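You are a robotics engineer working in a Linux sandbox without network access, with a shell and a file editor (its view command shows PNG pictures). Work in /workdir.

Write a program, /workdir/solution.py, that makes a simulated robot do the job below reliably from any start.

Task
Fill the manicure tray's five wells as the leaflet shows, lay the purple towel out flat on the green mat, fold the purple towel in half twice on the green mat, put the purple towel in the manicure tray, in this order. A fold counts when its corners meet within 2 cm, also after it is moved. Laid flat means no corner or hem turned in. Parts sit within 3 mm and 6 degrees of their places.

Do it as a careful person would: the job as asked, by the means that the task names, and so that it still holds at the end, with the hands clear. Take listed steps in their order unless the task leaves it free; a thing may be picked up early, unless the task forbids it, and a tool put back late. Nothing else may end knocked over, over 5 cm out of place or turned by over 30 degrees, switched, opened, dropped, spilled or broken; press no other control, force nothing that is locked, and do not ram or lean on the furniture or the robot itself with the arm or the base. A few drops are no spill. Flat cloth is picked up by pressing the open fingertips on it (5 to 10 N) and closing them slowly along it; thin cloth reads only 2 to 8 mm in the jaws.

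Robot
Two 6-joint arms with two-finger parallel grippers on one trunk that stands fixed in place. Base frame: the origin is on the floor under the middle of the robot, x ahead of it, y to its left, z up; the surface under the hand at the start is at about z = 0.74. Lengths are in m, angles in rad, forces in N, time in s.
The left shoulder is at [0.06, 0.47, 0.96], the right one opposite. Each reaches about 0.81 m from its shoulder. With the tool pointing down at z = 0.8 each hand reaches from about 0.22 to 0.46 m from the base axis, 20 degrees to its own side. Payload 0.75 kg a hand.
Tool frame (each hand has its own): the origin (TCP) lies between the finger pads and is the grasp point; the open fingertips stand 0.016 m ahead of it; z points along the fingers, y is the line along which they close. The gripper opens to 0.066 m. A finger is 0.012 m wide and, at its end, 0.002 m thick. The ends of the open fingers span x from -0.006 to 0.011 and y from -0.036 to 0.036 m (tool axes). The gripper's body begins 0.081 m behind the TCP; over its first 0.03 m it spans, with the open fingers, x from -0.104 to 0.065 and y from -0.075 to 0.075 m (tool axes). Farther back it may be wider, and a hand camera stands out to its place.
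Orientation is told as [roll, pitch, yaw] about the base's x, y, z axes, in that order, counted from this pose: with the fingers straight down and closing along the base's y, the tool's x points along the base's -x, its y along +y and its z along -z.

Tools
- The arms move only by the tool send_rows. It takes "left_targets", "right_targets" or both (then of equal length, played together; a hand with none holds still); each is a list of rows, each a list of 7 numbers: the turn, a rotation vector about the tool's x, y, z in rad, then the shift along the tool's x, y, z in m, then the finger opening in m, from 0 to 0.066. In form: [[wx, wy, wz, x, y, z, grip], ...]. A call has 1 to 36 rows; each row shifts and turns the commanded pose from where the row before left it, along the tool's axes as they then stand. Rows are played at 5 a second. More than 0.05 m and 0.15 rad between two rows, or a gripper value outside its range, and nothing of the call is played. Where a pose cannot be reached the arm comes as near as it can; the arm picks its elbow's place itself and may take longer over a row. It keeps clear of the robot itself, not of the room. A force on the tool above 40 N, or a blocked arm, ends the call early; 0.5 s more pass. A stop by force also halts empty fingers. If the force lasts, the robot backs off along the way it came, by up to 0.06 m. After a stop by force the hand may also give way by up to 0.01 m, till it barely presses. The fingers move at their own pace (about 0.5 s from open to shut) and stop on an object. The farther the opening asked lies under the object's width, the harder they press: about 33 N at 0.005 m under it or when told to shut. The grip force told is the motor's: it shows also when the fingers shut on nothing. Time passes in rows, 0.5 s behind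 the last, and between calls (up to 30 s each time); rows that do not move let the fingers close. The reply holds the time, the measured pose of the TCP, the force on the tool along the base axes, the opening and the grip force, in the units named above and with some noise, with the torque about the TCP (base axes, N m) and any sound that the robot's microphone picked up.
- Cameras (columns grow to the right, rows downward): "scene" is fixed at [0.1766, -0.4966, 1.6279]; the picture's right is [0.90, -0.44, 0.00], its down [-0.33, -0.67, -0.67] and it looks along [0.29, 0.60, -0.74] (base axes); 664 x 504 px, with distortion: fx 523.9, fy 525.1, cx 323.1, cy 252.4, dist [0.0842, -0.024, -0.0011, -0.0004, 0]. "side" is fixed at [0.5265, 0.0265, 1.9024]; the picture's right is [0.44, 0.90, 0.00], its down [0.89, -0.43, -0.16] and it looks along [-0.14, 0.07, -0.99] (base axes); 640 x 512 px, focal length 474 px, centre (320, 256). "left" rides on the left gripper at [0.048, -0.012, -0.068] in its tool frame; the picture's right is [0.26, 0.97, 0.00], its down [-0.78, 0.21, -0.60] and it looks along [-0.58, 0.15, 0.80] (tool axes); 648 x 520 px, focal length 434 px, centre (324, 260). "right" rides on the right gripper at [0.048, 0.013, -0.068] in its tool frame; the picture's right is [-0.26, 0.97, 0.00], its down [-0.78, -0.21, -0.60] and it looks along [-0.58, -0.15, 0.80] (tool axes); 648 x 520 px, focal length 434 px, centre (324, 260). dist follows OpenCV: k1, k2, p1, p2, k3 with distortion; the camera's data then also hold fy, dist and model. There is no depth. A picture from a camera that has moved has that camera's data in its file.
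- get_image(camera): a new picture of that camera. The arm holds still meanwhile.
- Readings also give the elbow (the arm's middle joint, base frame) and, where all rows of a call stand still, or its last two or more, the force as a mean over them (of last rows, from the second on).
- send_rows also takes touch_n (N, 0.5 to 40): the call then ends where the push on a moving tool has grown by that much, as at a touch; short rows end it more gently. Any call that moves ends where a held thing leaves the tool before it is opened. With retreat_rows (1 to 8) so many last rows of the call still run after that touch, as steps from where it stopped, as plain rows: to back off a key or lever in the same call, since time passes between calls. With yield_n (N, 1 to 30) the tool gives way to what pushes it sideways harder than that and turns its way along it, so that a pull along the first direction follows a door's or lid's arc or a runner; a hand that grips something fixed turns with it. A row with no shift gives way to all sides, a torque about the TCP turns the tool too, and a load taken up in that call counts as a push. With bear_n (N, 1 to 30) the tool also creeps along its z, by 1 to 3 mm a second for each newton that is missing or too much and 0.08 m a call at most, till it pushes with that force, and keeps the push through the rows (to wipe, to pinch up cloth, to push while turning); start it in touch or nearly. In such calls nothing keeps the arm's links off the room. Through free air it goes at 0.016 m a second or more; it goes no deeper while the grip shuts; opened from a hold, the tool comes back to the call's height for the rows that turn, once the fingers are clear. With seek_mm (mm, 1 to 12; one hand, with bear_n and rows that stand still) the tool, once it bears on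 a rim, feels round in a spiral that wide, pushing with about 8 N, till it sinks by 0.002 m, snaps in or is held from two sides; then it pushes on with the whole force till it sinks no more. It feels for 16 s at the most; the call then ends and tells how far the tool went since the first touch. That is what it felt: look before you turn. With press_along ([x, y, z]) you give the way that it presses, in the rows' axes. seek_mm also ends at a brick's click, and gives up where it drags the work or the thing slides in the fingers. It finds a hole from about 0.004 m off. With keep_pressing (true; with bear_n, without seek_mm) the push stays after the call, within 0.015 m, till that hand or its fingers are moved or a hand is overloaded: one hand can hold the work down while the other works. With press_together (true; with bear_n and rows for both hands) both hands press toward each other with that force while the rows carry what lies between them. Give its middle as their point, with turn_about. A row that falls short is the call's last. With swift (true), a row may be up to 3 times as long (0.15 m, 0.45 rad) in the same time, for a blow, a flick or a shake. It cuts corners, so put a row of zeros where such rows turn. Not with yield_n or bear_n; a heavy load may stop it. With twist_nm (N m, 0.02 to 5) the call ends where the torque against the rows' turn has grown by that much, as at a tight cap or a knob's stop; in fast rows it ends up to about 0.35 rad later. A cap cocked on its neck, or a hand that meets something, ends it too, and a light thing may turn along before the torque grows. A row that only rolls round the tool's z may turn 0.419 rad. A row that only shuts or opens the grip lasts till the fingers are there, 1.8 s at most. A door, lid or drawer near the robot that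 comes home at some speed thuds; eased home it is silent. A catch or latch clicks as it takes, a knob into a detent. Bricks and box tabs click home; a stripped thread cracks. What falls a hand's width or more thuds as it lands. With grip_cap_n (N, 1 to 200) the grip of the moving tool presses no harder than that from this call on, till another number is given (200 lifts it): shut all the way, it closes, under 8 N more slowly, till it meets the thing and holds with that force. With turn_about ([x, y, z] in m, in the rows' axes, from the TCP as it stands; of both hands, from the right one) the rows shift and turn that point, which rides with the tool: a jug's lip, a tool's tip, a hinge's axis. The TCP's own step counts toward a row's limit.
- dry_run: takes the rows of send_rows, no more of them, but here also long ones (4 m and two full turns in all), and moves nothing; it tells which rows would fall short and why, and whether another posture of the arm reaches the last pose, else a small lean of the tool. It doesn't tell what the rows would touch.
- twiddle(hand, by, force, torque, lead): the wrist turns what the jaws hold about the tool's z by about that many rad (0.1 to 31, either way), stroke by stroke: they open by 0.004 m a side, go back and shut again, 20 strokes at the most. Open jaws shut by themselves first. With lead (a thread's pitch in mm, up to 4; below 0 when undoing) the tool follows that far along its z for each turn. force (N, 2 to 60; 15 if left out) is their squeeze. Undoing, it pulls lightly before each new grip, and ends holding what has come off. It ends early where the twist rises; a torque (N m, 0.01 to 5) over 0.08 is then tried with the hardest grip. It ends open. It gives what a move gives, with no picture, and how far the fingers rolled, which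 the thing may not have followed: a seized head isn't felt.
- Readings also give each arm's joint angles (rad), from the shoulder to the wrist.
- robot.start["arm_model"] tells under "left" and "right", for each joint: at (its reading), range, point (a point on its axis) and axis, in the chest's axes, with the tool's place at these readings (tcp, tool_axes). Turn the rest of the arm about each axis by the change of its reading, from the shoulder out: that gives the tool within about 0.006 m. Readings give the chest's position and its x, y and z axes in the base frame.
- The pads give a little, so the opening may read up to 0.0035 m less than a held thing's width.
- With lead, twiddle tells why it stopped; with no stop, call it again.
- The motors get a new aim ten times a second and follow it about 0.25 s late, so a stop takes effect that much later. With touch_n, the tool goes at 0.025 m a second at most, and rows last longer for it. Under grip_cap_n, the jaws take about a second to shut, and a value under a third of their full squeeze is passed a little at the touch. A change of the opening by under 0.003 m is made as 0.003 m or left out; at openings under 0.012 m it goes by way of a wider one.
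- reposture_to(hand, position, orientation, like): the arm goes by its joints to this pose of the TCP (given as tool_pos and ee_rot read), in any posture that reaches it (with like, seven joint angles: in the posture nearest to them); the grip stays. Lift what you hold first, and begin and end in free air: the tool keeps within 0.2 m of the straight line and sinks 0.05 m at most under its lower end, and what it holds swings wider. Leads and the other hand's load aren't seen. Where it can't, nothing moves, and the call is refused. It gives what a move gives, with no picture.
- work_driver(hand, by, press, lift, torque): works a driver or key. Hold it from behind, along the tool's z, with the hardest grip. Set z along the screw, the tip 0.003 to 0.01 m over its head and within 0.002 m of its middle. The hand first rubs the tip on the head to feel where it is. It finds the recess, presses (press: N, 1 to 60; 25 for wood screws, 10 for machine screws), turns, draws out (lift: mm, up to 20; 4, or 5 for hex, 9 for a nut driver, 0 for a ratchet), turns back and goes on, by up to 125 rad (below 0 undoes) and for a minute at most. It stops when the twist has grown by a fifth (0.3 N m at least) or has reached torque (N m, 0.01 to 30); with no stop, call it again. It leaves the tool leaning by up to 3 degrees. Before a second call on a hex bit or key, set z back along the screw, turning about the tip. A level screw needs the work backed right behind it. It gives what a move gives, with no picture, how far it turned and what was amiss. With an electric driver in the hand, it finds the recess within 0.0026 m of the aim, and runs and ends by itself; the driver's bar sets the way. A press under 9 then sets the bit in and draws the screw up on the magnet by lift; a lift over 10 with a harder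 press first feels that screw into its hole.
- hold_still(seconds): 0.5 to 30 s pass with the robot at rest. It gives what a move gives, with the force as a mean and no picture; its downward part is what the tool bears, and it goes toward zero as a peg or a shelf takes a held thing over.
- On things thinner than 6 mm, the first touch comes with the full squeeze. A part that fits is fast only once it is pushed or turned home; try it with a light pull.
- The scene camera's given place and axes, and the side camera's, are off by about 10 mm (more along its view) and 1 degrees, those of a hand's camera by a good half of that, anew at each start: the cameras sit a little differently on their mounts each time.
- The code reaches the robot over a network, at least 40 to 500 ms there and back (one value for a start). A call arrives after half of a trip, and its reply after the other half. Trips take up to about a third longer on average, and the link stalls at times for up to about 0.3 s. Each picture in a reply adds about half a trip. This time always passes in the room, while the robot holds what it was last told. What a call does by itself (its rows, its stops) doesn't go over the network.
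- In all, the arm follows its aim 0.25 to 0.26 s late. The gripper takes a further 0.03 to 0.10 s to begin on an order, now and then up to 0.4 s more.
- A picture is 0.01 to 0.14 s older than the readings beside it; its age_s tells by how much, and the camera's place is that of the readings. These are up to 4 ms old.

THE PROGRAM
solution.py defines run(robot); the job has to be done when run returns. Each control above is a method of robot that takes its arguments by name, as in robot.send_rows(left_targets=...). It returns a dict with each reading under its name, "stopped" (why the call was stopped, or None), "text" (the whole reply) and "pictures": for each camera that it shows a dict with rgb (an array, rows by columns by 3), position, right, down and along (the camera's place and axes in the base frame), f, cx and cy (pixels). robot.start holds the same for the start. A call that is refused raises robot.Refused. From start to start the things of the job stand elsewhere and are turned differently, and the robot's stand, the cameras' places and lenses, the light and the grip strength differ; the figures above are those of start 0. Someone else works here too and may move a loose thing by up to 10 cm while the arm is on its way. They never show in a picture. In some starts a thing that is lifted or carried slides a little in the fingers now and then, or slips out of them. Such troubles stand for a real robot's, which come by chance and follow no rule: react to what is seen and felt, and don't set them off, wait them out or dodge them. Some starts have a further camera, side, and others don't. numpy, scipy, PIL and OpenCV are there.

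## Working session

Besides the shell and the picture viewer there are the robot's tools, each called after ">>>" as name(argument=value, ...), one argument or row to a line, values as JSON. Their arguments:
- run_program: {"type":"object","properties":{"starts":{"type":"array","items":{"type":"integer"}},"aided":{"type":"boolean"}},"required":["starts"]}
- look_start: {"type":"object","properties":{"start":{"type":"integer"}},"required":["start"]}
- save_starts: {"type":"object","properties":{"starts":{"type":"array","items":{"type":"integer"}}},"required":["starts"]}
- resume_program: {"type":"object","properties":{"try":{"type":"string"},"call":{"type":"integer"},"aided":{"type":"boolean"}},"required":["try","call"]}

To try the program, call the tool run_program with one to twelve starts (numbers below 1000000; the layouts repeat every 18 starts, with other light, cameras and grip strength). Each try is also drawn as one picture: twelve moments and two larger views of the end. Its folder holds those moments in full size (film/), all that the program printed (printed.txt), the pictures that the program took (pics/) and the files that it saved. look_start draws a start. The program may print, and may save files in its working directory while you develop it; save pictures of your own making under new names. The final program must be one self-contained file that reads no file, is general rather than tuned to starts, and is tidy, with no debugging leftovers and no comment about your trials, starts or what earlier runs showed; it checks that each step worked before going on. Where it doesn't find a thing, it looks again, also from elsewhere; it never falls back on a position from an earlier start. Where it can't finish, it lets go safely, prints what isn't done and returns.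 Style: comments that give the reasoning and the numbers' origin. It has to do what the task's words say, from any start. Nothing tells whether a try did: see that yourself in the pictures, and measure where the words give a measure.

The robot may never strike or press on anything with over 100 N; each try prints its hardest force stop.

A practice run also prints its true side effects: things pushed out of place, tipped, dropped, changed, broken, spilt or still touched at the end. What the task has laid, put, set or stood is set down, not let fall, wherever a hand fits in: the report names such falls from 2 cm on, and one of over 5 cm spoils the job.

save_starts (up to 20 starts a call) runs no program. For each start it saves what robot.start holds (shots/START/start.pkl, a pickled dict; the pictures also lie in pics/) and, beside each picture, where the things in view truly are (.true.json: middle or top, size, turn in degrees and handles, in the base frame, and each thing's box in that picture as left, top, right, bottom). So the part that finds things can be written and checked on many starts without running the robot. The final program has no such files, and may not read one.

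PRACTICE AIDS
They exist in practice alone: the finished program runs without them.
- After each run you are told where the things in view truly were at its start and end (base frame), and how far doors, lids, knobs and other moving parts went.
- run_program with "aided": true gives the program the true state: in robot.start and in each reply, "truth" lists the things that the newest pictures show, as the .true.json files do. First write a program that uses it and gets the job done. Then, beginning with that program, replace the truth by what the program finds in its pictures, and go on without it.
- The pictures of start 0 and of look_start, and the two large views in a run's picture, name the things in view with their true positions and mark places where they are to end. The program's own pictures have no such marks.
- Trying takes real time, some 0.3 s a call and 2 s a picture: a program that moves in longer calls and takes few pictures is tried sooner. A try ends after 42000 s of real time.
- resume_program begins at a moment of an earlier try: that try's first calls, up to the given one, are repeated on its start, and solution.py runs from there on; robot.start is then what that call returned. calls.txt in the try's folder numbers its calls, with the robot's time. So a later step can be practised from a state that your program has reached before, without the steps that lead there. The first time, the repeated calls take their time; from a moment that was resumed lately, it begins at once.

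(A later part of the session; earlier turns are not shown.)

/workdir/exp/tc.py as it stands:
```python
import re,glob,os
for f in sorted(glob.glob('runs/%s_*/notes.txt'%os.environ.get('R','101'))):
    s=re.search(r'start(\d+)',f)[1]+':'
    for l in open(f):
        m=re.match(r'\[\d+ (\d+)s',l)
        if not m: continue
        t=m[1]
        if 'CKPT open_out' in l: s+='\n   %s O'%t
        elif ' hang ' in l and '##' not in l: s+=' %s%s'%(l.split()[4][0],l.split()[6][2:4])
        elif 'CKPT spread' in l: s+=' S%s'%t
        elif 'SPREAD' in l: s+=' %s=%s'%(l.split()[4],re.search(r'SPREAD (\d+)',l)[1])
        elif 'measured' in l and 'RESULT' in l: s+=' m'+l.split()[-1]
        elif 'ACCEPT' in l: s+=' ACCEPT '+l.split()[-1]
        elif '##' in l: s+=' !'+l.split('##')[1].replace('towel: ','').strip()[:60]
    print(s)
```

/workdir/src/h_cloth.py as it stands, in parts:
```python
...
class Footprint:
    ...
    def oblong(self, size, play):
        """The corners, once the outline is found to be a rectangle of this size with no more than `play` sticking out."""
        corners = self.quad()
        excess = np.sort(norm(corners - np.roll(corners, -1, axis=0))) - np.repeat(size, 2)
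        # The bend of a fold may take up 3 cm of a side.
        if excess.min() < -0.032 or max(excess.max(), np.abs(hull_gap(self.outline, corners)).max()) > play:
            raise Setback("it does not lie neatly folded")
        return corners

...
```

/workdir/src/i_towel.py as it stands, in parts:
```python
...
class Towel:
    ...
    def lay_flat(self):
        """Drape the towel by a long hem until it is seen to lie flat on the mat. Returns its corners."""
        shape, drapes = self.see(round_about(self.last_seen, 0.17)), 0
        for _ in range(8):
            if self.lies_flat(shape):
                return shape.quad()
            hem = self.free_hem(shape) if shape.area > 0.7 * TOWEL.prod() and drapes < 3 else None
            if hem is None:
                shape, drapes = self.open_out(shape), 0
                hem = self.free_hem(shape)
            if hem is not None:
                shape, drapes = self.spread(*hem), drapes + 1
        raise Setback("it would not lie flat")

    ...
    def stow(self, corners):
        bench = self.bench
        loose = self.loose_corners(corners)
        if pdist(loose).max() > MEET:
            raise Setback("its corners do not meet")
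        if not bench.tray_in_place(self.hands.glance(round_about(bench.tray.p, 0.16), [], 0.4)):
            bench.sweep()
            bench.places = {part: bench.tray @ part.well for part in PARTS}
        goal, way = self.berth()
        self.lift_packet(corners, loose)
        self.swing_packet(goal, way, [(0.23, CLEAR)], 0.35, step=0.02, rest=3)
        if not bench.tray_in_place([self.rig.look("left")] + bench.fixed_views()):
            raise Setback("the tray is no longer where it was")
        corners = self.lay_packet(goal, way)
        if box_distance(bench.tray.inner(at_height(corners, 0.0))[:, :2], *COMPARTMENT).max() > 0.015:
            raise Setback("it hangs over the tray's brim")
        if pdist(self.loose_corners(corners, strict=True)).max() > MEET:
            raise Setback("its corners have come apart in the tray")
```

```bash
cd /workdir; R=108 python3 - < exp/tc.py | sed 's/its corners/C/; s/ have come apart in the tray/ apart/; s/it does not lie neatly folded/untidy/' | cut -c1-420
```

```text
105:
   743 O r36 l42 r36 l47 S999 fold2=19 m24.9 !C do not meet
   1242 O l47 S1335 fold2=24 m25.8 !C do not meet
   1571 O l40 r48 S1712 S1775 fold2=17 m59.5 !C do not meet
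   2015 O l45 S2109 S2156 fold2=27 !C cannot be made out !time
808:
   487 O r44 S576 fold2=16 m15.7 stow=18 m18.8 ACCEPT 18.4
   950 O l47 S1041 fold2=14 m15.0 stow=21 m29.4 !C apart
   1384 O l46 S1476 fold2=15 m13.3 stow=18 m18.8 ACCEPT 18.1
   1844 O l47 S1934 !untidy !time
809:
   499 O r37 l48 S632 fold2=16 m16.4 stow=23 !its bottom corner is hidden
   951 O l46 S1051 fold2=19 m18.5 stow=19 !C cannot be made out
   1379 O l45 S1466 fold2=29 m30.0 !C do not meet
   1677 O l41 r41 l48 S1851 fold2=18 m18.0 stow=25 m21.5 !C apart !time
829: !cream jar: it is no longer where it was
   476 O r43 l48 S606 fold2=19 m18.7 stow=15 !its bottom corner is hidden
   907 O l40 r40 l48 S1087 fold2=21 m22.6 !C do not meet
   1302 O l39 r40 l48 S1478 fold2=14 m16.2 stow=14 m15.6 ACCEPT 14.4
   1820 O l41 r43 l44 S1997 fold2=14 m18.3 stow=15 m30.0 !C apart !time
852:
   541 O r34 l48 S694 fold2=22 m14.4 stow=21 !its bottom corner is hidden
   1053 O l47 S1154 fold2=13 m16.2 stow=16 m45.4 !C apart
   1520 O !the towel is not in the fingers
   1589 O l44 S1682 fold2=11 m11.0 stow=12 m11.9 ACCEPT 12.2
   2071 O l40 r48 S2219 S2280 S2334 fold2=14 m14.8 stow=16 m16.3 ACCEPT 16.2 !time
854: !cream jar: it is no longer where it was !cream jar: it is no longer where it was !cream jar: it is no longer where it was !cream jar: it is no longer where it was
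   753 O r47 S852 S899 fold2=16 m15.2 !untidy
   1238 O l46 S1331 fold2=15 m15.5 stow=19 m19.1 !C apart
   1697 O l40 r47 !a move ended early: stopped in row 6 (left hand): the held t
   1843 O l41 r48 S1990 fold2=28 m28.1 !C do not meet !time
867:
   622 O r41 l48 S765 fold2=21 m21.5 !C do not meet
   1019 O l40 r47 S1165 S1234 fold2=16 m16.8 stow=19 m19.4 !C apart
   1584 O l40 r46 S1734 fold2=23 m24.3 !C do not meet
   1989 O l39 r41 l42 r45 S2235 fold2=15 m14.0 stow=18 m19.2 !C apart !time
869:
   486 O r42 l48 S620 fold2=19 m19.2 !C do not meet
   839 O l45 S925 fold2=42 !untidy
   1112 O l46 S1200 fold2=20 m18.7 stow=19 m18.6 ACCEPT 18.9
   1710 O l43 r48 S1847 fold2=49 m48.9 !C do not meet !time
873: !cream jar: a move ended early: stopped in row 5 (left hand): !red polish: a move ended early: stopped in row 1 (left hand) !red polish: it is nowhere to be seen !red polish: it is nowhere to be seen !red polish: it is nowhere to be seen !red polish: it is nowhere to be seen !red polish: it is nowhere to be seen !red polish: it is nowhere to be seen !red polish: it is nowhere to be seen !red polish: it is nowher
874: !nail buffer: it is no longer where it was
   652 O r41 l43 !the towel is not in the fingers
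   789 O !a move ended early: stopped in row 4 (left hand): the force 
   819 O !a move ended early: stopped in row 2 (left hand): the force 
   850 O l36 !the towel is not in the fingers
   935 O l40 !the towel is not in the fingers
   1017 O !the towel is not in the fingers
   1051 O l39 !the towel is not in the fingers
   1134 O r39 l43 !the towel is not in the fingers
   1262 O r35 l41 !the towel is not in the fingers
   1387 O !a move ended early: stopped in row 17 (right hand): the held
   1434 O !the towel is not in the fingers
   1468 O r41 l47 !the towel is not in the fingers
   1601 O l34 !the towel is not in the fingers
   1689 O r45 S1779 !the towel is not in the fingers
   1819 O !the towel is not in the fingers
   1862 O r48 S1950 !the towel is not in the fingers
   1991 O l30 !the towel is not in the fingers
   2076 O l42 r47 S2216 !the towel is not in the fingers
   2266 O l32 !the towel is not in the fingers
   2350 O l47 !the towel is not in the fingers
   2436 O r45 S2527 !the towel is not in the fingers
   2569 O r36 l46 !the towel is not in the fingers
   2699 O l39 !the towel is not in the fingers
   2778 O !the towel is not in the fingers
   2811 O !the towel is not in the fingers
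   2844 O r41 l46 S2980 !the towel is not in the fingers
   3031 O l32 !the towel is not in the fingers
   3114 O l40 !the towel is not in the fingers
   3196 O l47 !a move ended early: stopped in row 4 (right hand): the held 
   3284 O l47 !a move ended early: stopped in row 22 (right hand): the held !the towel could not be folded neatly and put in the tray
877:
   531 O r33 l48 S669 fold2=13 m14.1 stow=13 m11.9 ACCEPT 12.5
   1042 O l48 S1129 !untidy
   1306 O r46 S1391 fold2=29 m32.2 !C do not meet
   1619 O l41 r40 l48 S1798 S1854 fold2=22 m23.1 !C do not meet !time
894: !cream jar: it is no longer where it was
   582 O r47 S668
   719 O r48 S801 fold2=25 m28.6 !C do not meet
   1024 O l41 r47 S1152 fold2=10 m13.2 stow=8 !its bottom corner is hidden
   1470 O l45 S1557 fold2=15 m13.0 stow=25 !its bottom corner is hidden
   1878 O l40 r39 l47 S2055 fold2=20 m22.0 !C do not meet !time
```

```bash
cd /workdir; ls runs | tail -14; wc -l src/*.py; echo; head -60 runs/108_start873/notes.txt | cut -c1-220
```

```text
101_start98
101_start99
108_start105
108_start808
108_start809
108_start829
108_start852
108_start854
108_start867
108_start869
108_start873
108_start874
108_start877
108_start894
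   182 src/a_kin.py
   220 src/b_view.py
   261 src/c_calib.py
   203 src/d_rig.py
   275 src/e_parts.py
   278 src/f_bench.py
   439 src/g_filling.py
   448 src/h_cloth.py
   397 src/i_towel.py
    25 src/j_job.py
  2728 total

[39 49s v28] locate remover bottle [325.1 360.  738.5] [0.99] err [ 0.1 -0.6 -1. ] yaw -1 tilt 0/0
[39 49s v28] plan left lean -0.4 [540.4 585.1 748. ]
[42 56s v29] expect [0.99] miss [-4.5  9.7 -4.2 -1.6 -1.2 -3.9]
[47 60s v30] expect [0.99] miss [ 1.7 -1.   3.8 -0.2  0.3  0. ]
[49 63s v30] plan left lean -0.4 [540.4 585.1 748. ]
[56 74s v32] hold [0.88] w 33.9 [-21.2   0.4  60.2] miss [-3.1  5.3 -2.  -0.6 -0.6 -1.1] err [ 0.1  0.3 -2.4] yaw -1 tilt 0/0
[59 76s v34] hold [0.98] w 33.9 [-21.    0.6  60.3] miss [ 0.5  0.8  8.8 -0.6  0.6 -0.6] err [ 0.6  0.7 -1.9] yaw -1 tilt 0/0
[63 80s v36] hold [1.0] w 33.9 [-20.9   0.4  60.2] miss [ 1.  -3.9 -0.7 -0.  -0.5 -1.7] err [-0.2  0.4 -2.6] yaw -1 tilt 0/0
[63 80s v36] release miss [ 1.  -3.9 -0.7 -0.  -0.5 -1.7] tray [ 638.6  480.9 1553. ]
[71 97s v38] locate remover bottle [538.9 584.6 748.1] [0.98] err [0.  0.  0.6] yaw -1 tilt 0/0
[75 104s v40] locate cream jar [422.5 438.9 739.8] [0.99] err [ 0.5  0.2 -0.2] yaw 96 tilt 0/0
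[75 104s v40] plan left lean -0.4 [642.6 584.  748. ]
[78 109s v41] expect [0.99] miss [ 1.2 11.1  1.4 -3.3 -0.5 -6.6]
[83 112s v42] expect [0.99] miss [-2.1 -2.1 -2.7 -0.   0.6  0.2]
[85 116s v42] plan left lean -0.4 [642.6 584.  748. ]
[86 118s v42] !! send_rows stopped in row 5 (left hand): the held thing left the tool; the commanded pose is now the measured one {'stopped in row 5 (left hand)': 'the held thing left the tool; the commanded pose is now 
[86 118s v42] ## cream jar: a move ended early: stopped in row 5 (left hand): the held thing left the tool; the commanded pose is now the measured one
[95 130s v44] sweep
[113 155s v56] locate cream jar [419.5 450.6 739.9] [0.98] err [-0.3 -0.3 -0.1] yaw 103 tilt 0/0
[113 155s v56] plan left lean -0.4 [642.5 584.1 748. ]
[116 159s v57] expect [0.98] miss [ 1.  11.5 -1.1 -2.1 -0.2 -5.5]
[121 163s v58] expect [0.98] miss [-1.1 -1.5 -0.3 -0.6  0.3 -0.2]
[123 167s v58] plan left lean -0.4 [642.5 584.1 748. ]
[130 179s v60] hold [0.85] w 43.4 [-7.9  0.1 36.9] miss [-0.3  1.8 -0.4 -0.1 -0.7 -1.3] err [ 0.9  0.4 -0.5] yaw 103 tilt 3/2
[133 180s v62] hold [0.86] w 43.4 [-7.7  0.7 36.9] miss [-4.4 -4.6  8.5  1.7  1.8  3.3] err [-0.1  0.7 -0.2] yaw 102 tilt 0/1
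[137 184s v64] hold [0.0] w 43.4 [-11.1   0.3  36. ] miss [-2.   3.9  2.5 -2.1 -0.8 -3.1] err [-0.3  0.  -1.3] yaw 102 tilt 6/1
[137 184s v64] release miss [-2.   3.9  2.5 -2.1 -0.8 -3.1] tray [ 637.4  482.  1551.2]
[145 202s v66] locate cream jar [643.1 584.1 748.8] [0.98] err [-0.3  0.1  0.8] yaw 102 tilt 0/0
[149 209s v68] locate nail buffer [ 462.4 -225.4  739.8] [0.98] err [-0.3 -0.7 -0.3] yaw 0 tilt 0/0
[149 209s v68] plan right lean 0.4 [380.  80. 743.]
[152 214s v69] expect [0.98] miss [-2.   8.2  1.3 -2.9 -2.5 -3.8]
[157 217s v70] expect [0.98] miss [ 1.9 -1.5 -4.1  0.5 -0.6  1. ]
[159 221s v70] plan right lean 0.4 [380.  80. 743.]
[165 232s v72] hold [1.0] w 24.0 [29.  -0.4 67. ] miss [-3.2  7.7  0.6 -0.5  0.1 -1.6] err [ 0.4 -1.  -0.4] yaw 0 tilt 1/0
[167 234s v72] release miss [-9.6  8.1  1.9 -2.3 -2.3 -3.8] tray [ 637.7  482.9 1551.7]
[175 248s v74] locate nail buffer [382.5  83.3 741.9] [1.0] err [-0.3 -0.2 -1.2] yaw 1 tilt 0/0
[175 248s v74] plan left lean -0.4 [590.3 586.7 748. ]
[178 253s v75] expect [1.0] miss [ 9.2  5.3 -2.  -0.2  3.  -6.3]
[183 256s v76] expect [1.0] miss [-4.9 -2.4  2.5  1.6 -1.4  1.6]
[185 260s v76] plan left lean -0.4 [590.3 586.7 748. ]
[192 273s v78] hold [0.99] w 24.0 [-21.2   0.1  68.8] miss [-2.1  3.9  1.5 -0.3  0.8 -0.4] err [ 0.3 -0.2 -0.8] yaw 0 tilt 1/0
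[195 274s v80] hold [0.99] w 24.0 [-21.5   0.3  68.8] miss [ 1.2 -7.1 -1.9  1.4 -1.   2.1] err [ 0.1  0.2 -1.3] yaw 1 tilt 0/1
[200 282s v82] hold [1.0] w 24.2 [-21.6   0.5  68.4] miss [-1.5 -1.7 -0.  -0.5  0.3 -2.6] err [ 1.3  0.2 -1.2] yaw 0 tilt 0/1
[200 282s v82] release miss [-1.5 -1.7 -0.  -0.5  0.3 -2.6] tray [ 637.4  481.6 1552.7]
[208 300s v84] locate nail buffer [587.1 583.2 748.6] [0.94] err [-1.  -1.2  0.5] yaw 2 tilt 0/0
[212 307s v86] locate pink polish [ 309.3 -163.2  739.5] [0.97] err [ 0.2  0.  -0.5] yaw 0 tilt 0/0
[212 307s v86] plan right lean -0.55 [380.  80. 743.]
[215 314s v87] expect [0.97] miss [-6.5  2.2 -0.4 -1.6 -5.2 -2.4]
[220 317s v88] expect [0.97] miss [-2.7  3.  -2.3 -0.2 -0.6 -2. ]
[222 321s v88] plan right lean -0.55 [380.  80. 743.]
[228 336s v90] hold [0.99] w 14.2 [-24.   -0.1  51.8] miss [-0.8 -0.6 -6.4 -0.4 -1.3 -0.7] err [ 0.3  0.7 -0.9] yaw 5 tilt 1/1
[230 338s v90] release miss [-3.4  0.1 10.6 -1.9  0.3 -2.6] tray [ 637.2  482.9 1556.4]
[238 353s v92] locate pink polish [382.2  79.4 742.4] [0.99] err [-0.5 -0.2 -0.6] yaw 0 tilt 0/0
[238 353s v92] plan left lean -0.82 [741.8 584.3 748. ]
[241 360s v93] expect [0.99] miss [ 7.4 12.2 -1.3 -2.2  1.7 -7.8]
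[246 363s v94] expect [0.99] miss [-1.8  1.9  1.7 -1.3 -0.6 -0.4]
[248 367s v94] plan left lean -0.82 [741.8 584.3 748. ]
[255 381s v96] hold [1.0] w 13.8 [-33.    0.   44.1] miss [-2.2  0.5  2.5  0.  -0.3  0.6] err [0.5 0.2 0.8] yaw 9 tilt 4/4
[258 382s v98] hold [0.99] w 13.8 [-33.1  -0.7  44.3] miss [-1.8 -1.  10.9  0.3  2.8  2.8] err [0.5 0.7 0. ] yaw 8 tilt 0/0
[262 386s v100] hold [1.0] w 13.8 [-33.1  -0.4  44.3] miss [ 2.2 -2.3 -0.6  0.  -0.7 -3.4] err [ 0.3  0.3 -0.6] yaw 9 tilt 0/0
```

```bash
cd /workdir; cat src/g_filling.py
```

```text
# ======================================================================================
# Step 1: filling the wells
# ======================================================================================

# The grasps that are weighed: from which side of the part the hand comes, and how far it leans
# from the part's axis. The strong leans reach far wells and stand a fallen part up again; those
# beyond 1 rad only serve to move one as it lies.
BEARINGS = np.arange(24) * np.pi / 12
LEANS = np.array([0.0, 0.2, 0.4, 0.55, 0.7, 0.82, -0.2, -0.4, -0.55, -0.7, -0.82, -0.97, -1.25, -1.57, 1.57, 1.9, 2.2])
PAD = np.array([FINGER_MIDDLE, 0.0, 0.008])   # the point of the tool that goes on the part's axis
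APPROACH = 0.065                              # the last stretch to a grasp runs along the fingers
SET_DOWN = 0.004                              # a command this much too deep presses with 2 to 3 N
PART_GRIP = 22                                # N; firm, and yet kind to thin plastic and foam
# Where to aim, try after try, in mm outward from the arm and to its left. A part that misses its
# well is pushed outward by the yielding arm, so the first try is a little on the near side.
AIMS = np.array([(-0.5, 0), (-2, 0), (1, 0), (-0.7, 1.5), (-0.7, -1.5), (-3.3, 0), (-0.5, 0)]) / 1000
SURE = 0.5                                    # credit above which a fit is believed; empty ground gets under 0.4


def grasp_on(part, bearing, lean):
    """A tool pose in the part's frame."""
    R = tool_axes(bearing, lean, bearing)
    return Pose(UP * (part.grip_z - PAD[2]) - R @ PAD, R)


def fit_held(views, part, tool, holds, looseness):
    """Fit a part in the jaws. It is taken to sit as in the first of the holds, unless another pose fits clearly better."""
    def fit(held, swung, slide, swing):
        x, y, z = tool.R.T
        pivot = tool.R @ (held.p - PAD)
        guess = (tool @ held).nudged(np.r_[swung * y, np.cross(swung * y, pivot)])
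        # It slides and swings in the plane of the jaws, and little otherwise.
        modes = [np.r_[0, 0, 0, shift] for shift in (slide * x, 0.001 * y, slide * z)]
        modes += [swing * np.r_[axis, np.cross(axis, pivot)] for axis in (0.4 * x, y, 0.4 * z)]
        if not part.square:   # a turn about its own axis does not show
            modes = [mode - np.r_[guess.R[:, 2] * (mode[:3] @ guess.R[:, 2]), 0, 0, 0] for mode in modes]
        return fit_part(views, part, [guess], modes)

    pose, credit = fit(holds[0], 0.0, 0.0015 * looseness, 0.02 * looseness)
    others = [fit(holds[0], 0.0, 0.004, 0.08)]
    if max(credit, others[0][1]) < 0.75:   # a true fit mostly gets more
        others += [fit(held, swung, 0.003, 0.1) for held in holds for swung in (0, -0.2, 0.2, -0.4, 0.4)]
    merits = [other_credit - credit - 0.04 - 6 * norm(other.p - pose.p) for other, other_credit in others]
    return others[np.argmax(merits)] if max(merits) > 0 else (pose, credit)


class Filling:
    """Brings the five parts into their wells, by way of the mat where one grasp will not do."""

    def __init__(self, bench):
        self.bench, self.rig = bench, bench.rig
        self.label_known = set()

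    def well(self, part):
        return self.bench.tray @ part.well

    def run(self):
        try:
            views = self.bench.survey()
        except Setback as setback:
            print(f"looking round: {setback}")
            views = self.bench.survey()
        self.find_parts(views, PARTS)
        waiting = list(PARTS)
        while waiting:
            part = self.next_of(waiting)
            self.seat(part)
            waiting.remove(part)
        self.check()

    def check(self):
        """Look at all the wells until none needs mending, for a hand at work may nudge a neighbour."""
        for _ in range(4):
            if not sum(self.seat(part) for part in PARTS):
                return
        raise Failure("the parts do not stay in their wells")

    def next_of(self, waiting):
        """The next part in the leaflet's order, unless it would bar the hand's way to another one's well."""
        places, ease = self.bench.places, {}
        for part in waiting:
            self.bench.places = {**places, part: self.well(part)}
            ease[part] = min([max(self.ratings(side, other, self.well(other)).max() for side in SHOULDER)
                              for other in waiting if other is not part], default=np.inf)
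            self.bench.places = places
            if ease[part] > 0.5:
                break
        return max(ease, key=ease.get)

    def seat(self, part):
        """Move a part, in as many goes as it takes, until it is seen in its well. Returns how many it took."""
        for goes in range(16):
            try:
                if self.bench.loads:   # still in the hand after a setback: set it down for a new grip
                    self.put(next(iter(self.bench.loads)), part, direct=False)
                if self.seated(part, self.locate(part)):
                    return goes
                self.put(self.pick(part), part)
            except Setback as setback:
                print(f"{part.name}: {setback}")
                self.recover()
        raise Failure(f"the {part.name} could not be put in its well")

    def seated(self, part, pose):
        # A part that is down in its well is held within 1 mm by it; one on the brim stands 14 mm
        # higher or leans. The bounds lie in between, with room for the error of the fit.
        off = self.well(part).inv() @ pose
        askew = part in self.label_known and abs(heading(off.R[:, 0])) > 0.08   # 6 degrees less the error of reading
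        return norm(off.p[:2]) < 0.004 and off.p[2] < 0.006 and off.R[2, 2] > np.cos(0.1) and not askew

    def recover(self):
        for side in SHOULDER:
            if side in self.bench.loads and not self.holds(side):
                part, held = self.bench.loads.pop(side)
                self.bench.places[part] = Pose(self.bench.ground((self.rig.tool(side) @ held).p), np.eye(3))
                self.label_known.discard(part)
            if side in self.bench.loads:
                self.bench.loads[side] = (self.bench.loads[side][0], self.possible_holds(side)[0])
            rise = 0.025 if side in self.bench.loads else max(0.0, TRAVEL_Z - self.rig.aim[side].p[2])
            self.rig.move(side, self.rig.aim[side].shifted(UP * rise), 0.02)
            if side in self.rig.adrift:
                self.rig.refresh_command(side)
            if side not in self.bench.loads:
                self.rig.set_jaws({side: [OPEN]})

    def put_down(self):
        """Set whatever is still in a hand down on the mat, just as it hangs."""
        for side, (part, held) in list(self.bench.loads.items()):
            aim, spot = self.rig.aim[side], self.bench.mat.outer([-0.12, -0.18 * MIRROR[side], MAT_Z - TABLE_Z])
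            tool = Pose(spot, turn_z(heading(outward(side, spot)) - heading(outward(side, aim.p))) @ aim.R)
            tool = tool.shifted(UP * (MAT_Z - (tool @ held).outer(part.skin)[:, 2].min()))
            self.bench.travel({side: tool.shifted(UP * 0.04)})
            self.rig.move(side, tool, 0.004)
            self.release(side, tool @ held)

    def holds(self, side):
        return self.rig.width(side) > 0.006

    def possible_holds(self, side):
        """The held part's poses in the tool's frame, slid down ever farther, that agree with the jaws' opening."""
        part, held = self.bench.loads[side]
        tips = np.arange(min(held.inner(PAD)[2], part.height) + PAD[2] - TIP, part.height, 0.006)
        misfit = np.abs(part.width_at(tips) - self.rig.width(side))
        return [held.ahead(tips[0] - tip) for tip in tips[misfit < misfit.min() + 0.005]]

    # ---- finding ----

    def find_parts(self, views, parts):
        self.bench.find_heap(views)
        spots = self.bench.ground(Grid(*WORK_AREA, 0.005).xy.reshape(-1, 2))
        local = self.bench.mat.inner(spots)
        spots = spots[(local[:, 0] > TABLE_FRONT - 0.02) & (local[:, 1] < WALL_Y) & (local[:, 1] > OTHER_KIT[1][1])]
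        for part in parts:
            well = self.well(part)
            pose, credit = fit_part(best_views(views, well.outer(part.middle), 4), part, [well], loose_modes(0.001))
            if credit < 0.7:
                pose, credit = max((pose, credit), search_part(views, part, spots), key=lambda fit: fit[1])
            self.bench.places.pop(part, None)
            self.label_known.discard(part)
            if credit > 0.35:
                self.bench.places[part] = pose

    def nearer_arm(self, point):
        return min(SHOULDER, key=lambda side: norm(point - SHOULDER[side]))

    def close_view(self, point, offsets, distance=0.2):
        """A picture of a point from near by, turned from the arm's own direction by one of the offsets."""
        side = self.nearer_arm(point)
        for farther in (0.0, 0.04, 0.09, 0.16):
            for offset in offsets:
                tool = self.bench.viewpoint(side, point, heading(outward(side, point)) + offset, distance + farther,
                                            lean=0.35 * np.cos(offset))
                if tool:
                    self.make_way(side, tool)
                    self.bench.travel({side: tool}, self.bench.low_height(side, tool), rest=1)
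                    return [self.rig.look(side)]
        return []

    def make_way(self, side, tool):
        other = OTHER[side]
        if self.bench.apart(side, tool) < 0.15 or MIRROR[other] * self.rig.aim[other].p[1] > -0.2:
            self.bench.travel({other: self.bench.hub(other)})

    def locate(self, part):
        """The part's pose from close up. If it is not where it was, the whole bench is searched."""
        for search in range(3):
            if search or part not in self.bench.places:
                self.find_parts(self.bench.sweep(), PARTS if search < 2 else [part])
            guess = self.bench.places.get(part)
            if guess is None:
                continue
            middle = guess.outer(UP * part.height / 2)
            views = self.close_view(middle, (0.8, 0.4, 0.0)) + self.close_view(middle, (-0.8, -0.4, 1.4))
            if not self.bench.register(views) and not search:
                continue
            pose, credit = fit_resting(views, part, guess, 0.003)
            cocked = [pose.nudged(np.r_[0.3 * axis, 0, 0.004 * left_of(axis), 0.006]) for axis in circle(6)]
            tilted, tilted_credit = fit_part(views, part, [pose] + cocked * int(credit < 0.75), loose_modes(0.003, 0.1, 0.15))
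            if tilted_credit > credit + 0.15 and tilted.R[2, 2] < np.cos(0.08):
                pose, credit = tilted, tilted_credit
            if credit > SURE:
                if part.label and upright(pose):
                    pose = self.turn_to_label(views, part, pose)
                self.bench.places[part] = pose
                return pose
        raise Setback("it is nowhere to be seen")

    def turn_to_label(self, views, part, pose):
        """The pose with its x axis on the label; looks from more sides until an edge of that shows."""
        middle = pose.outer(UP * part.height / 2)
        angle, doubt = read_label(views, part, pose)
        for offsets in ((2.3, 2.0, 1.7), (-2.3, -2.0, -1.7)):
            if doubt < 0.06:
                break
            views = views + self.close_view(middle, offsets)
            angle, doubt = read_label(views, part, pose)
        if doubt < 0.06 or part not in self.label_known:
            pose = Pose(pose.p, pose.R @ turn_z(angle))
        if doubt < 0.06:
            self.label_known.add(part)
        return pose

    # ---- planning ----

    def rate(self, side, part, pose, grasp):
        """How good a grasp is with the part at a pose; minus infinity if it cannot be had."""
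        tool = pose @ grasp
        before = tool.ahead(-APPROACH)
        if abs(tool.R[2, 1]) > 0.2 or tool.R[2, 2] > -0.5:   # jaws must close level, and come from above
            return -np.inf
        if not all(reachable(side, stop, 0.02) for stop in (tool, before, tool.shifted(UP * 0.08))):
            return -np.inf
        if not self.bench.allows(side, tool):
            return -np.inf
        stops = (tool, tool.ahead(-0.02), tool.shifted(UP * 0.025), before)
        body = self.bench.gap(np.vstack([arm_points(side, stop) for stop in stops[::3]]), [part])
        jaws = self.bench.gap(np.vstack([stop.outer(jaw_points(part.grip_width + 0.01)) for stop in stops]),
                              [part, "tray"], ground=False)
        squeeze = max(0.004 - body, 0.001 - jaws, 0.0)   # the shapes are drawn a few millimetres too large
        if squeeze > 0.005:
            return -np.inf
        q = joints_for(side, tool)
        lean = np.arccos(-tool.R[2, 2].clip(-1, 1))
        return (min(body / 0.02, 1) + 1.5 * min(jaws / 0.012, 1) - 0.6 * lean ** 2 - 0.03 * q[5] ** 2 - 0.1 * q[3] ** 2
                + 0.3 * reachable(side, tool, 0.045) - 3 * max(0.4 - q[4], 0.0) - 400 * squeeze)

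    def ratings(self, side, part, pose):
        """`rate` for all bearings (rows) and leans (columns)."""
        table = np.full((len(BEARINGS), len(LEANS)), -np.inf)
        if norm(pose.p - SHOULDER[side]) < 0.8:
            for i in range(0, len(BEARINGS), len(BEARINGS) // 4 if part.square else 1):
                table[i] = [self.rate(side, part, pose, grasp_on(part, BEARINGS[i], lean)) for lean in LEANS]
        return table

    def stages(self, part):
        """Free spots on the mat, where both arms reach, for setting a part down in between."""
        mat = self.bench.mat
        spots = [at_height(xy, MAT_Z) for xy in Grid((0.34, -0.04), (0.52, 0.21), 0.04).xy.reshape(-1, 2)]
        spots = [spot for spot in spots if np.all(np.abs(mat.inner(spot))[:2] < LANDMARKS["mat"][:2] / 2 - 0.035)]
        spots.sort(key=lambda spot: norm(spot[:2] - [0.38, 0.1])
                   - 4 * min(0.07, self.bench.gap(spot + 0.03 * at_height(circle(8), 1), [part], ground=False)))
        return [Pose(spot, np.eye(3)) for spot in spots[:1] + spots[2:8:5]]

    def plan(self, part, now, direct=True):
        """Given each arm's ratings of the grasps as things are: (side, index of the grasp, where to put it)."""
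        def best_move(tables, pose, there, spins):
            """The best (worth, side, index, goal) with the part turned at `pose` by one of the spins."""
            moves = [(-np.inf,)]
            for side in tables:
                for spin in spins:
                    total = tables[side] + np.roll(there[side], -spin, axis=0)
                    moves.append((total.max(), side, np.unravel_index(total.argmax(), total.shape),
                                  Pose(pose.p, pose.R @ turn_z(BEARINGS[spin]))))
            return max(moves, key=lambda move: move[0])

        count = len(BEARINGS)
        well = self.well(part)
        at_well = {side: self.ratings(side, part, well) for side in SHOULDER}
        easiest = max(table.max() for table in at_well.values())
        if easiest == -np.inf:
            raise Failure(f"no hand gets to the well of the {part.name}")
        alike = range(0, count, count if part.label else count // 4 if part.square else 1)
        best = best_move(now, well, at_well, alike if direct else ())
        for stage in self.stages(part):
            if best[0] > max(table.max() for table in now.values()) + easiest - 1.0:
                break
            at_stage = {side: self.ratings(side, part, stage) for side in SHOULDER}
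            for spin in range(count):
                first = best_move(now, stage, at_stage, [spin])
                onward = best_move({side: np.roll(at_stage[side], -spin, axis=0) for side in SHOULDER},
                                   well, at_well, alike)[0]
                # A stage adds two ratings of 2.8 at best, and the handling counts against it. One
                # from which the well is not to be had yet is still better than none.
                best = max(best, (first[0] + max(onward, -10) - 6.3, *first[1:]), key=lambda move: move[0])
        if best[0] < -50:   # it lies so that it cannot be stood up, and has to be laid another way round first
            for stage in self.stages(part)[:2]:
                at_stage = {side: self.ratings(side, part, stage) for side in SHOULDER}
                for posture in lying_postures(part)[::2]:
                    there = {side: self.ratings(side, part, stage @ posture) for side in SHOULDER}
                    first = best_move(now, stage @ posture, there, range(count))
                    onward = best_move(there, stage, at_stage, range(count))[0]
                    best = max(best, (first[0] + onward, *first[1:]), key=lambda move: move[0])
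        if best[0] == -np.inf:
            raise Setback("no way to take hold of it was found")
        return best[1:]

    def opening_at(self, part, tool):
        """The widest opening that leaves the fingers clear of the neighbours."""
        for opening in np.linspace(OPEN, part.grip_width + 0.008, 7):
            jaws = np.vstack([tool.ahead(-back).outer(jaw_points(opening)) for back in (0, 0.015, 0.03)])
            if self.bench.gap(jaws, [part, "tray"], ground=False) > min(0.008, (opening - part.grip_width) / 2):
                break
        return opening

    # ---- handling ----

    def pick(self, part):
        bench, rig = self.bench, self.rig
        pose = bench.places[part]
        side, (i, j), _ = self.plan(part, {side: self.ratings(side, part, pose) for side in SHOULDER})
        tool = pose @ grasp_on(part, BEARINGS[i], LEANS[j])
        start = tool.ahead(-APPROACH - max(0.0, part.height - part.grip_z - 0.01)).shifted(UP * 0.015)
        self.make_way(side, tool)
        bench.travel({side: start}, bench.low_height(side, start))
        # Someone may have moved the part meanwhile, so look before and after going down round it.
        rig.creep({side: start.blend(tool, 0.3)}, [1.0])
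        self.expect(side, part, pose)
        rig.set_jaws({side: [self.opening_at(part, tool)]})
        rig.creep({side: tool}, [0.45, 0.8, 1.0])
        self.expect(side, part, pose)
        rig.set_jaws({side: [0.0]}, grip_cap_n=PART_GRIP)
        # The jaws centre the part between them and square it up.
        held = rig.tool(side).inv() @ bench.places.pop(part)
        bench.loads[side] = (part, held.shifted([0, -held.outer(UP * part.grip_z)[1], 0]))
        if not self.holds(side):
            raise Setback("the jaws closed on nothing")
        rig.trim[side][5] = max(rig.trim[side][5], 0.0) + 0.008   # friction now works the other way
        rig.move(side, tool.shifted(UP * 0.03), 0.015)
        return side

    def expect(self, side, part, pose):
        seen, support = fit_outline([self.rig.look(side)], part, pose, loose_modes(0.002, 0.03))
        if support < 0.45 or norm(seen.p - pose.p) > 0.006:
            raise Setback("it is no longer where it was")

    def watch_post(self, side, tool, point):
        """Where the other hand sees a held part from, as nearly across the holding hand's view as it can."""
        other = OTHER[side]
        bearing = heading(outward(other, point))
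        for distance in np.arange(0.24, 0.8, 0.04):
            post = self.bench.viewpoint(other, point, bearing, distance, lean=0.4, other=tool)
            if post:
                return post
        return self.bench.hub(other, bearing)

    def measure_hold(self, side, looseness=1.0):
        """See with both hand cameras how the part sits in the jaws. Returns its pose."""
        if not self.holds(side):
            raise Setback("it slipped out of the fingers")
        part, holds = self.bench.loads[side][0], self.possible_holds(side)
        views = [self.rig.look(camera) for camera in SHOULDER]
        if not self.bench.register(views) and norm(self.rig.aim[side].p - self.bench.tray.p) < 0.25:
            self.rig.move(side, self.rig.aim[side].shifted(UP * 0.03))
            self.find_parts(self.bench.sweep(), [other for other in PARTS if other is not part])
            raise Setback("the tray is no longer where it was")
        tool = self.rig.tool(side)
        pose, credit = fit_held(views, part, tool, holds, looseness)
        if credit > 0.4:
            self.bench.loads[side] = (part, tool.inv() @ pose)
        return tool @ self.bench.loads[side][1]

    def put(self, side, part, direct=True):
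        """Carry the held part to its well, or to a stage on the way, and set it down there."""
        bench = self.bench
        held = bench.loads[side][1]
        likeness = np.array([[np.trace(grasp_on(part, bearing, lean).R @ held.R) for lean in LEANS]
                             for bearing in BEARINGS])
        goal = self.plan(part, {side: 1000 * (likeness - likeness.max())}, direct)[2]
        in_tray = bench.tray.inv() @ goal
        in_well = norm(in_tray.p - part.well.p) < 1e-3
        start = self.holding_at(side, goal, 0.09)
        self.make_way(side, start)
        bench.travel({side: start}, bench.low_height(side, start), step=0.025)
        bench.travel({OTHER[side]: self.watch_post(side, self.holding_at(side, goal, 0.035), goal.p + UP * 0.05)})
        if in_well:
            pose = self.insert(side, in_tray)
        else:
            self.rig.creep({side: self.holding_at(side, goal, 0.03)}, [0.6, 1.0])
            self.measure_hold(side)
            self.rig.creep({side: self.holding_at(side, goal, 0.012)}, [1.0])
            self.rig.move(side, self.holding_at(side, goal, -SET_DOWN), 0.004, rest=1)
            pose = self.rig.tool(side) @ bench.loads[side][1]
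        self.release(side, Pose(at_height(pose.p, goal.p[2]), turn_z(heading(pose.R[:, 0])) if upright(goal) else pose.R))

    def holding_at(self, side, goal, height):
        """The tool pose that has the held part this high above a goal."""
        return goal.shifted(UP * height) @ self.bench.loads[side][1].inv()

    def insert(self, side, in_tray):
        """Lower the held part into its well; where it hangs on the brim, rise and aim a little aside."""
        rig = self.rig

        def above(height):
            goal = self.bench.tray @ in_tray
            aside = turn_z(heading(outward(side, goal.p))) @ at_height(aim, 0.0)
            tool = self.holding_at(side, goal.shifted(aside), 0.0)
            if not attainable(side, rig.cal.reading_for(side, tool)) or self.bench.gap(arm_points(side, tool)) < -0.004:
                raise Setback("it has shifted in the fingers")
            return tool.shifted(UP * height)

        for aim in AIMS:
            rig.move(side, above(0.085), 0.015)
            # Stages are long and the last trim is gentle, since a joint that turns back lags anew.
            rig.creep({side: above(0.05)}, [0.55, 1.0])
            self.measure_hold(side)
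            rig.move(side, above(0.032), 0.015)
            rig.retrim(side, 0.6)
            self.measure_hold(side, 0.4)
            rig.move(side, above(0.006), 0.004, rest=1)
            if rig.miss(side)[5] < -0.003:   # a few small circles and twists work it off the chamfer
                ring = [above(0.005).nudged(0.003 * np.array([0, 0, 20 * x * y, x, y, 0])) for x, y in circle(12)]
                rig.follow({side: ring + [above(0.005)]}, 0.002, rest=1)
            rig.move(side, above(-SET_DOWN), 0.004, rest=1)
            if rig.miss(side)[5] > -SET_DOWN - 0.007:
                pose = self.measure_hold(side)
                if norm(self.bench.tray.inner(pose.p) - in_tray.p) < 0.008 and upright(pose):
                    return pose
        raise Setback("it did not go down into its well")

    def release(self, side, pose):
        part, _ = self.bench.loads.pop(side)
        self.bench.places[part] = pose
        tool = self.rig.aim[side]
        self.rig.set_jaws({side: [part.grip_width + 0.004, self.opening_at(part, tool)]})
        self.rig.trim[side][5] += 0.008
        self.rig.move(side, tool.ahead(-APPROACH - max(0.0, part.height - part.grip_z - 0.01)), 0.012)
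        self.rig.move(side, self.rig.aim[side].shifted(UP * 0.03), grips={side: OPEN})
```

```bash
cd /workdir; sed -n 60,90p runs/108_start873/notes.txt | cut -c1-260; echo; sed -n 1,3p runs/108_start873/calls.txt | cut -c1-300; ls runs/108_start873
```

```text
[262 386s v100] hold [1.0] w 13.8 [-33.1  -0.4  44.3] miss [ 2.2 -2.3 -0.6  0.  -0.7 -3.4] err [ 0.3  0.3 -0.6] yaw 9 tilt 0/0
[262 386s v100] release miss [ 2.2 -2.3 -0.6  0.  -0.7 -3.4] tray [ 636.8  482.2 1554.7]
[270 405s v102] locate pink polish [739.9 582.  749. ] [0.98] err [-1.1 -1.   1. ] yaw 1 tilt 0/0
[270 405s v102] plan left lean -0.82 [741.8 583.5 748. ]
[273 413s v103] expect [0.98] miss [-1.9  4.6 -4.3  2.6  1.  -3.6]
[278 416s v104] expect [0.98] miss [-0.9  2.1  2.5 -0.9  2.5  0.1]
[280 420s v104] plan left lean -0.82 [741.8 583.5 748. ]
[287 428s v106] hold [0.96] w 14.1 [-35.4   0.1  40.8] miss [ 0.2  8.1 -0.5 -0.6  0.5 -1.4] err [-1.8 -2.3  1. ] yaw 4 tilt 1/4
[290 430s v108] hold [0.96] w 14.1 [-35.4  -0.   40.6] miss [-2.2 -2.4 -2.3  0.8 -1.4  0.4] err [-1.9 -2.5  0.7] yaw 4 tilt 0/5
[298 441s v110] hold [0.96] w 13.8 [-30.9   0.1  45.6] miss [-3.1 10.9  4.1 -1.3  0.6 -6.8] err [-0.8  0.1  0.7] yaw 6 tilt 7/6
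[301 442s v112] hold [1.0] w 13.8 [-31.5   0.3  45.8] miss [-4.4 -4.6 -1.9  1.2  0.4  3. ] err [0.  0.2 0.4] yaw 7 tilt 0/1
[306 450s v114] hold [1.0] w 14.1 [-32.3   0.1  45. ] miss [-3.1  5.2 -3.1 -1.8 -1.5 -3.8] err [-0.2  0.9 -0.1] yaw 9 tilt 1/1
[306 450s v114] release miss [-3.1  5.2 -3.1 -1.8 -1.5 -3.8] tray [ 636.4  482.  1554.5]
[314 469s v116] locate pink polish [739.2 582.3 748.8] [0.98] err [-0.7 -0.9  0.8] yaw 1 tilt 0/0
[314 469s v116] plan left lean -0.82 [741.7 583.4 748. ]
[317 477s v117] expect [0.98] miss [-0.5  4.2 -2.4  1.9  1.2 -3.4]
[322 481s v118] expect [0.98] miss [ 2.9  2.   3.7 -1.   1.4 -0.6]
[324 484s v118] plan left lean -0.82 [741.7 583.4 748. ]
[331 492s v120] hold [0.89] w 13.1 [-36.3  -0.1  47. ] miss [ 3.3  6.9 -3.7 -0.2  0.4 -1.8] err [-0.3 -0.5  2.3] yaw 1 tilt 3/2
[334 494s v122] hold [0.96] w 13.1 [-36.   -0.   47.4] miss [-5.7 -4.4 11.7  1.1  3.4  3.8] err [-0.1 -0.   1.1] yaw 1 tilt 0/0
[338 498s v124] hold [1.0] w 13.1 [-38.6  -0.8  46.1] miss [-9.1  5.5  6.6 -3.1 -1.1 -4.5] err [ 0.8 -0.2 -0.5] yaw 1 tilt 3/2
[338 498s v124] release miss [-9.1  5.5  6.6 -3.1 -1.1 -4.5] tray [ 636.7  482.4 1554.3]
[346 516s v126] locate pink polish [739.8 582.4 748.9] [0.98] err [-1.1 -0.8  0.9] yaw 1 tilt 0/0
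[352 530s v129] locate red polish [302.5 201.7 738.4] [0.94] err [ 0.1  0.5 -1.6] yaw 2 tilt 0/0
[352 530s v129] plan left lean -0.55 [693.9 584.1 748. ]
[355 538s v130] expect [0.94] miss [14.7  7.2 -2.4  0.2  5.3 -3.2]
[360 542s v131] expect [0.94] miss [ 3.1 -3.1  2.   0.8  1.   0.6]
[362 545s v131] plan left lean -0.55 [693.9 584.1 748. ]
[363 547s v131] !! send_rows stopped in row 1 (left hand): the held thing left the tool; the commanded pose is now the measured one {'heard': 'crash', 'stopped in row 1 (left hand)': 'the held thing left the tool; the commanded pose is now the measured one'}
[363 547s v131] ## red polish: a move ended early: stopped in row 1 (left hand): the held thing left the tool; the commanded pose is now the measured one
[372 560s v133] sweep

1 1.7 s send_rows
2 2.5 s reposture_to
3 3.3 s send_rows
calls.txt
film
film.png
log.pkl
notes.txt
pics
printed.txt
solution.py
```

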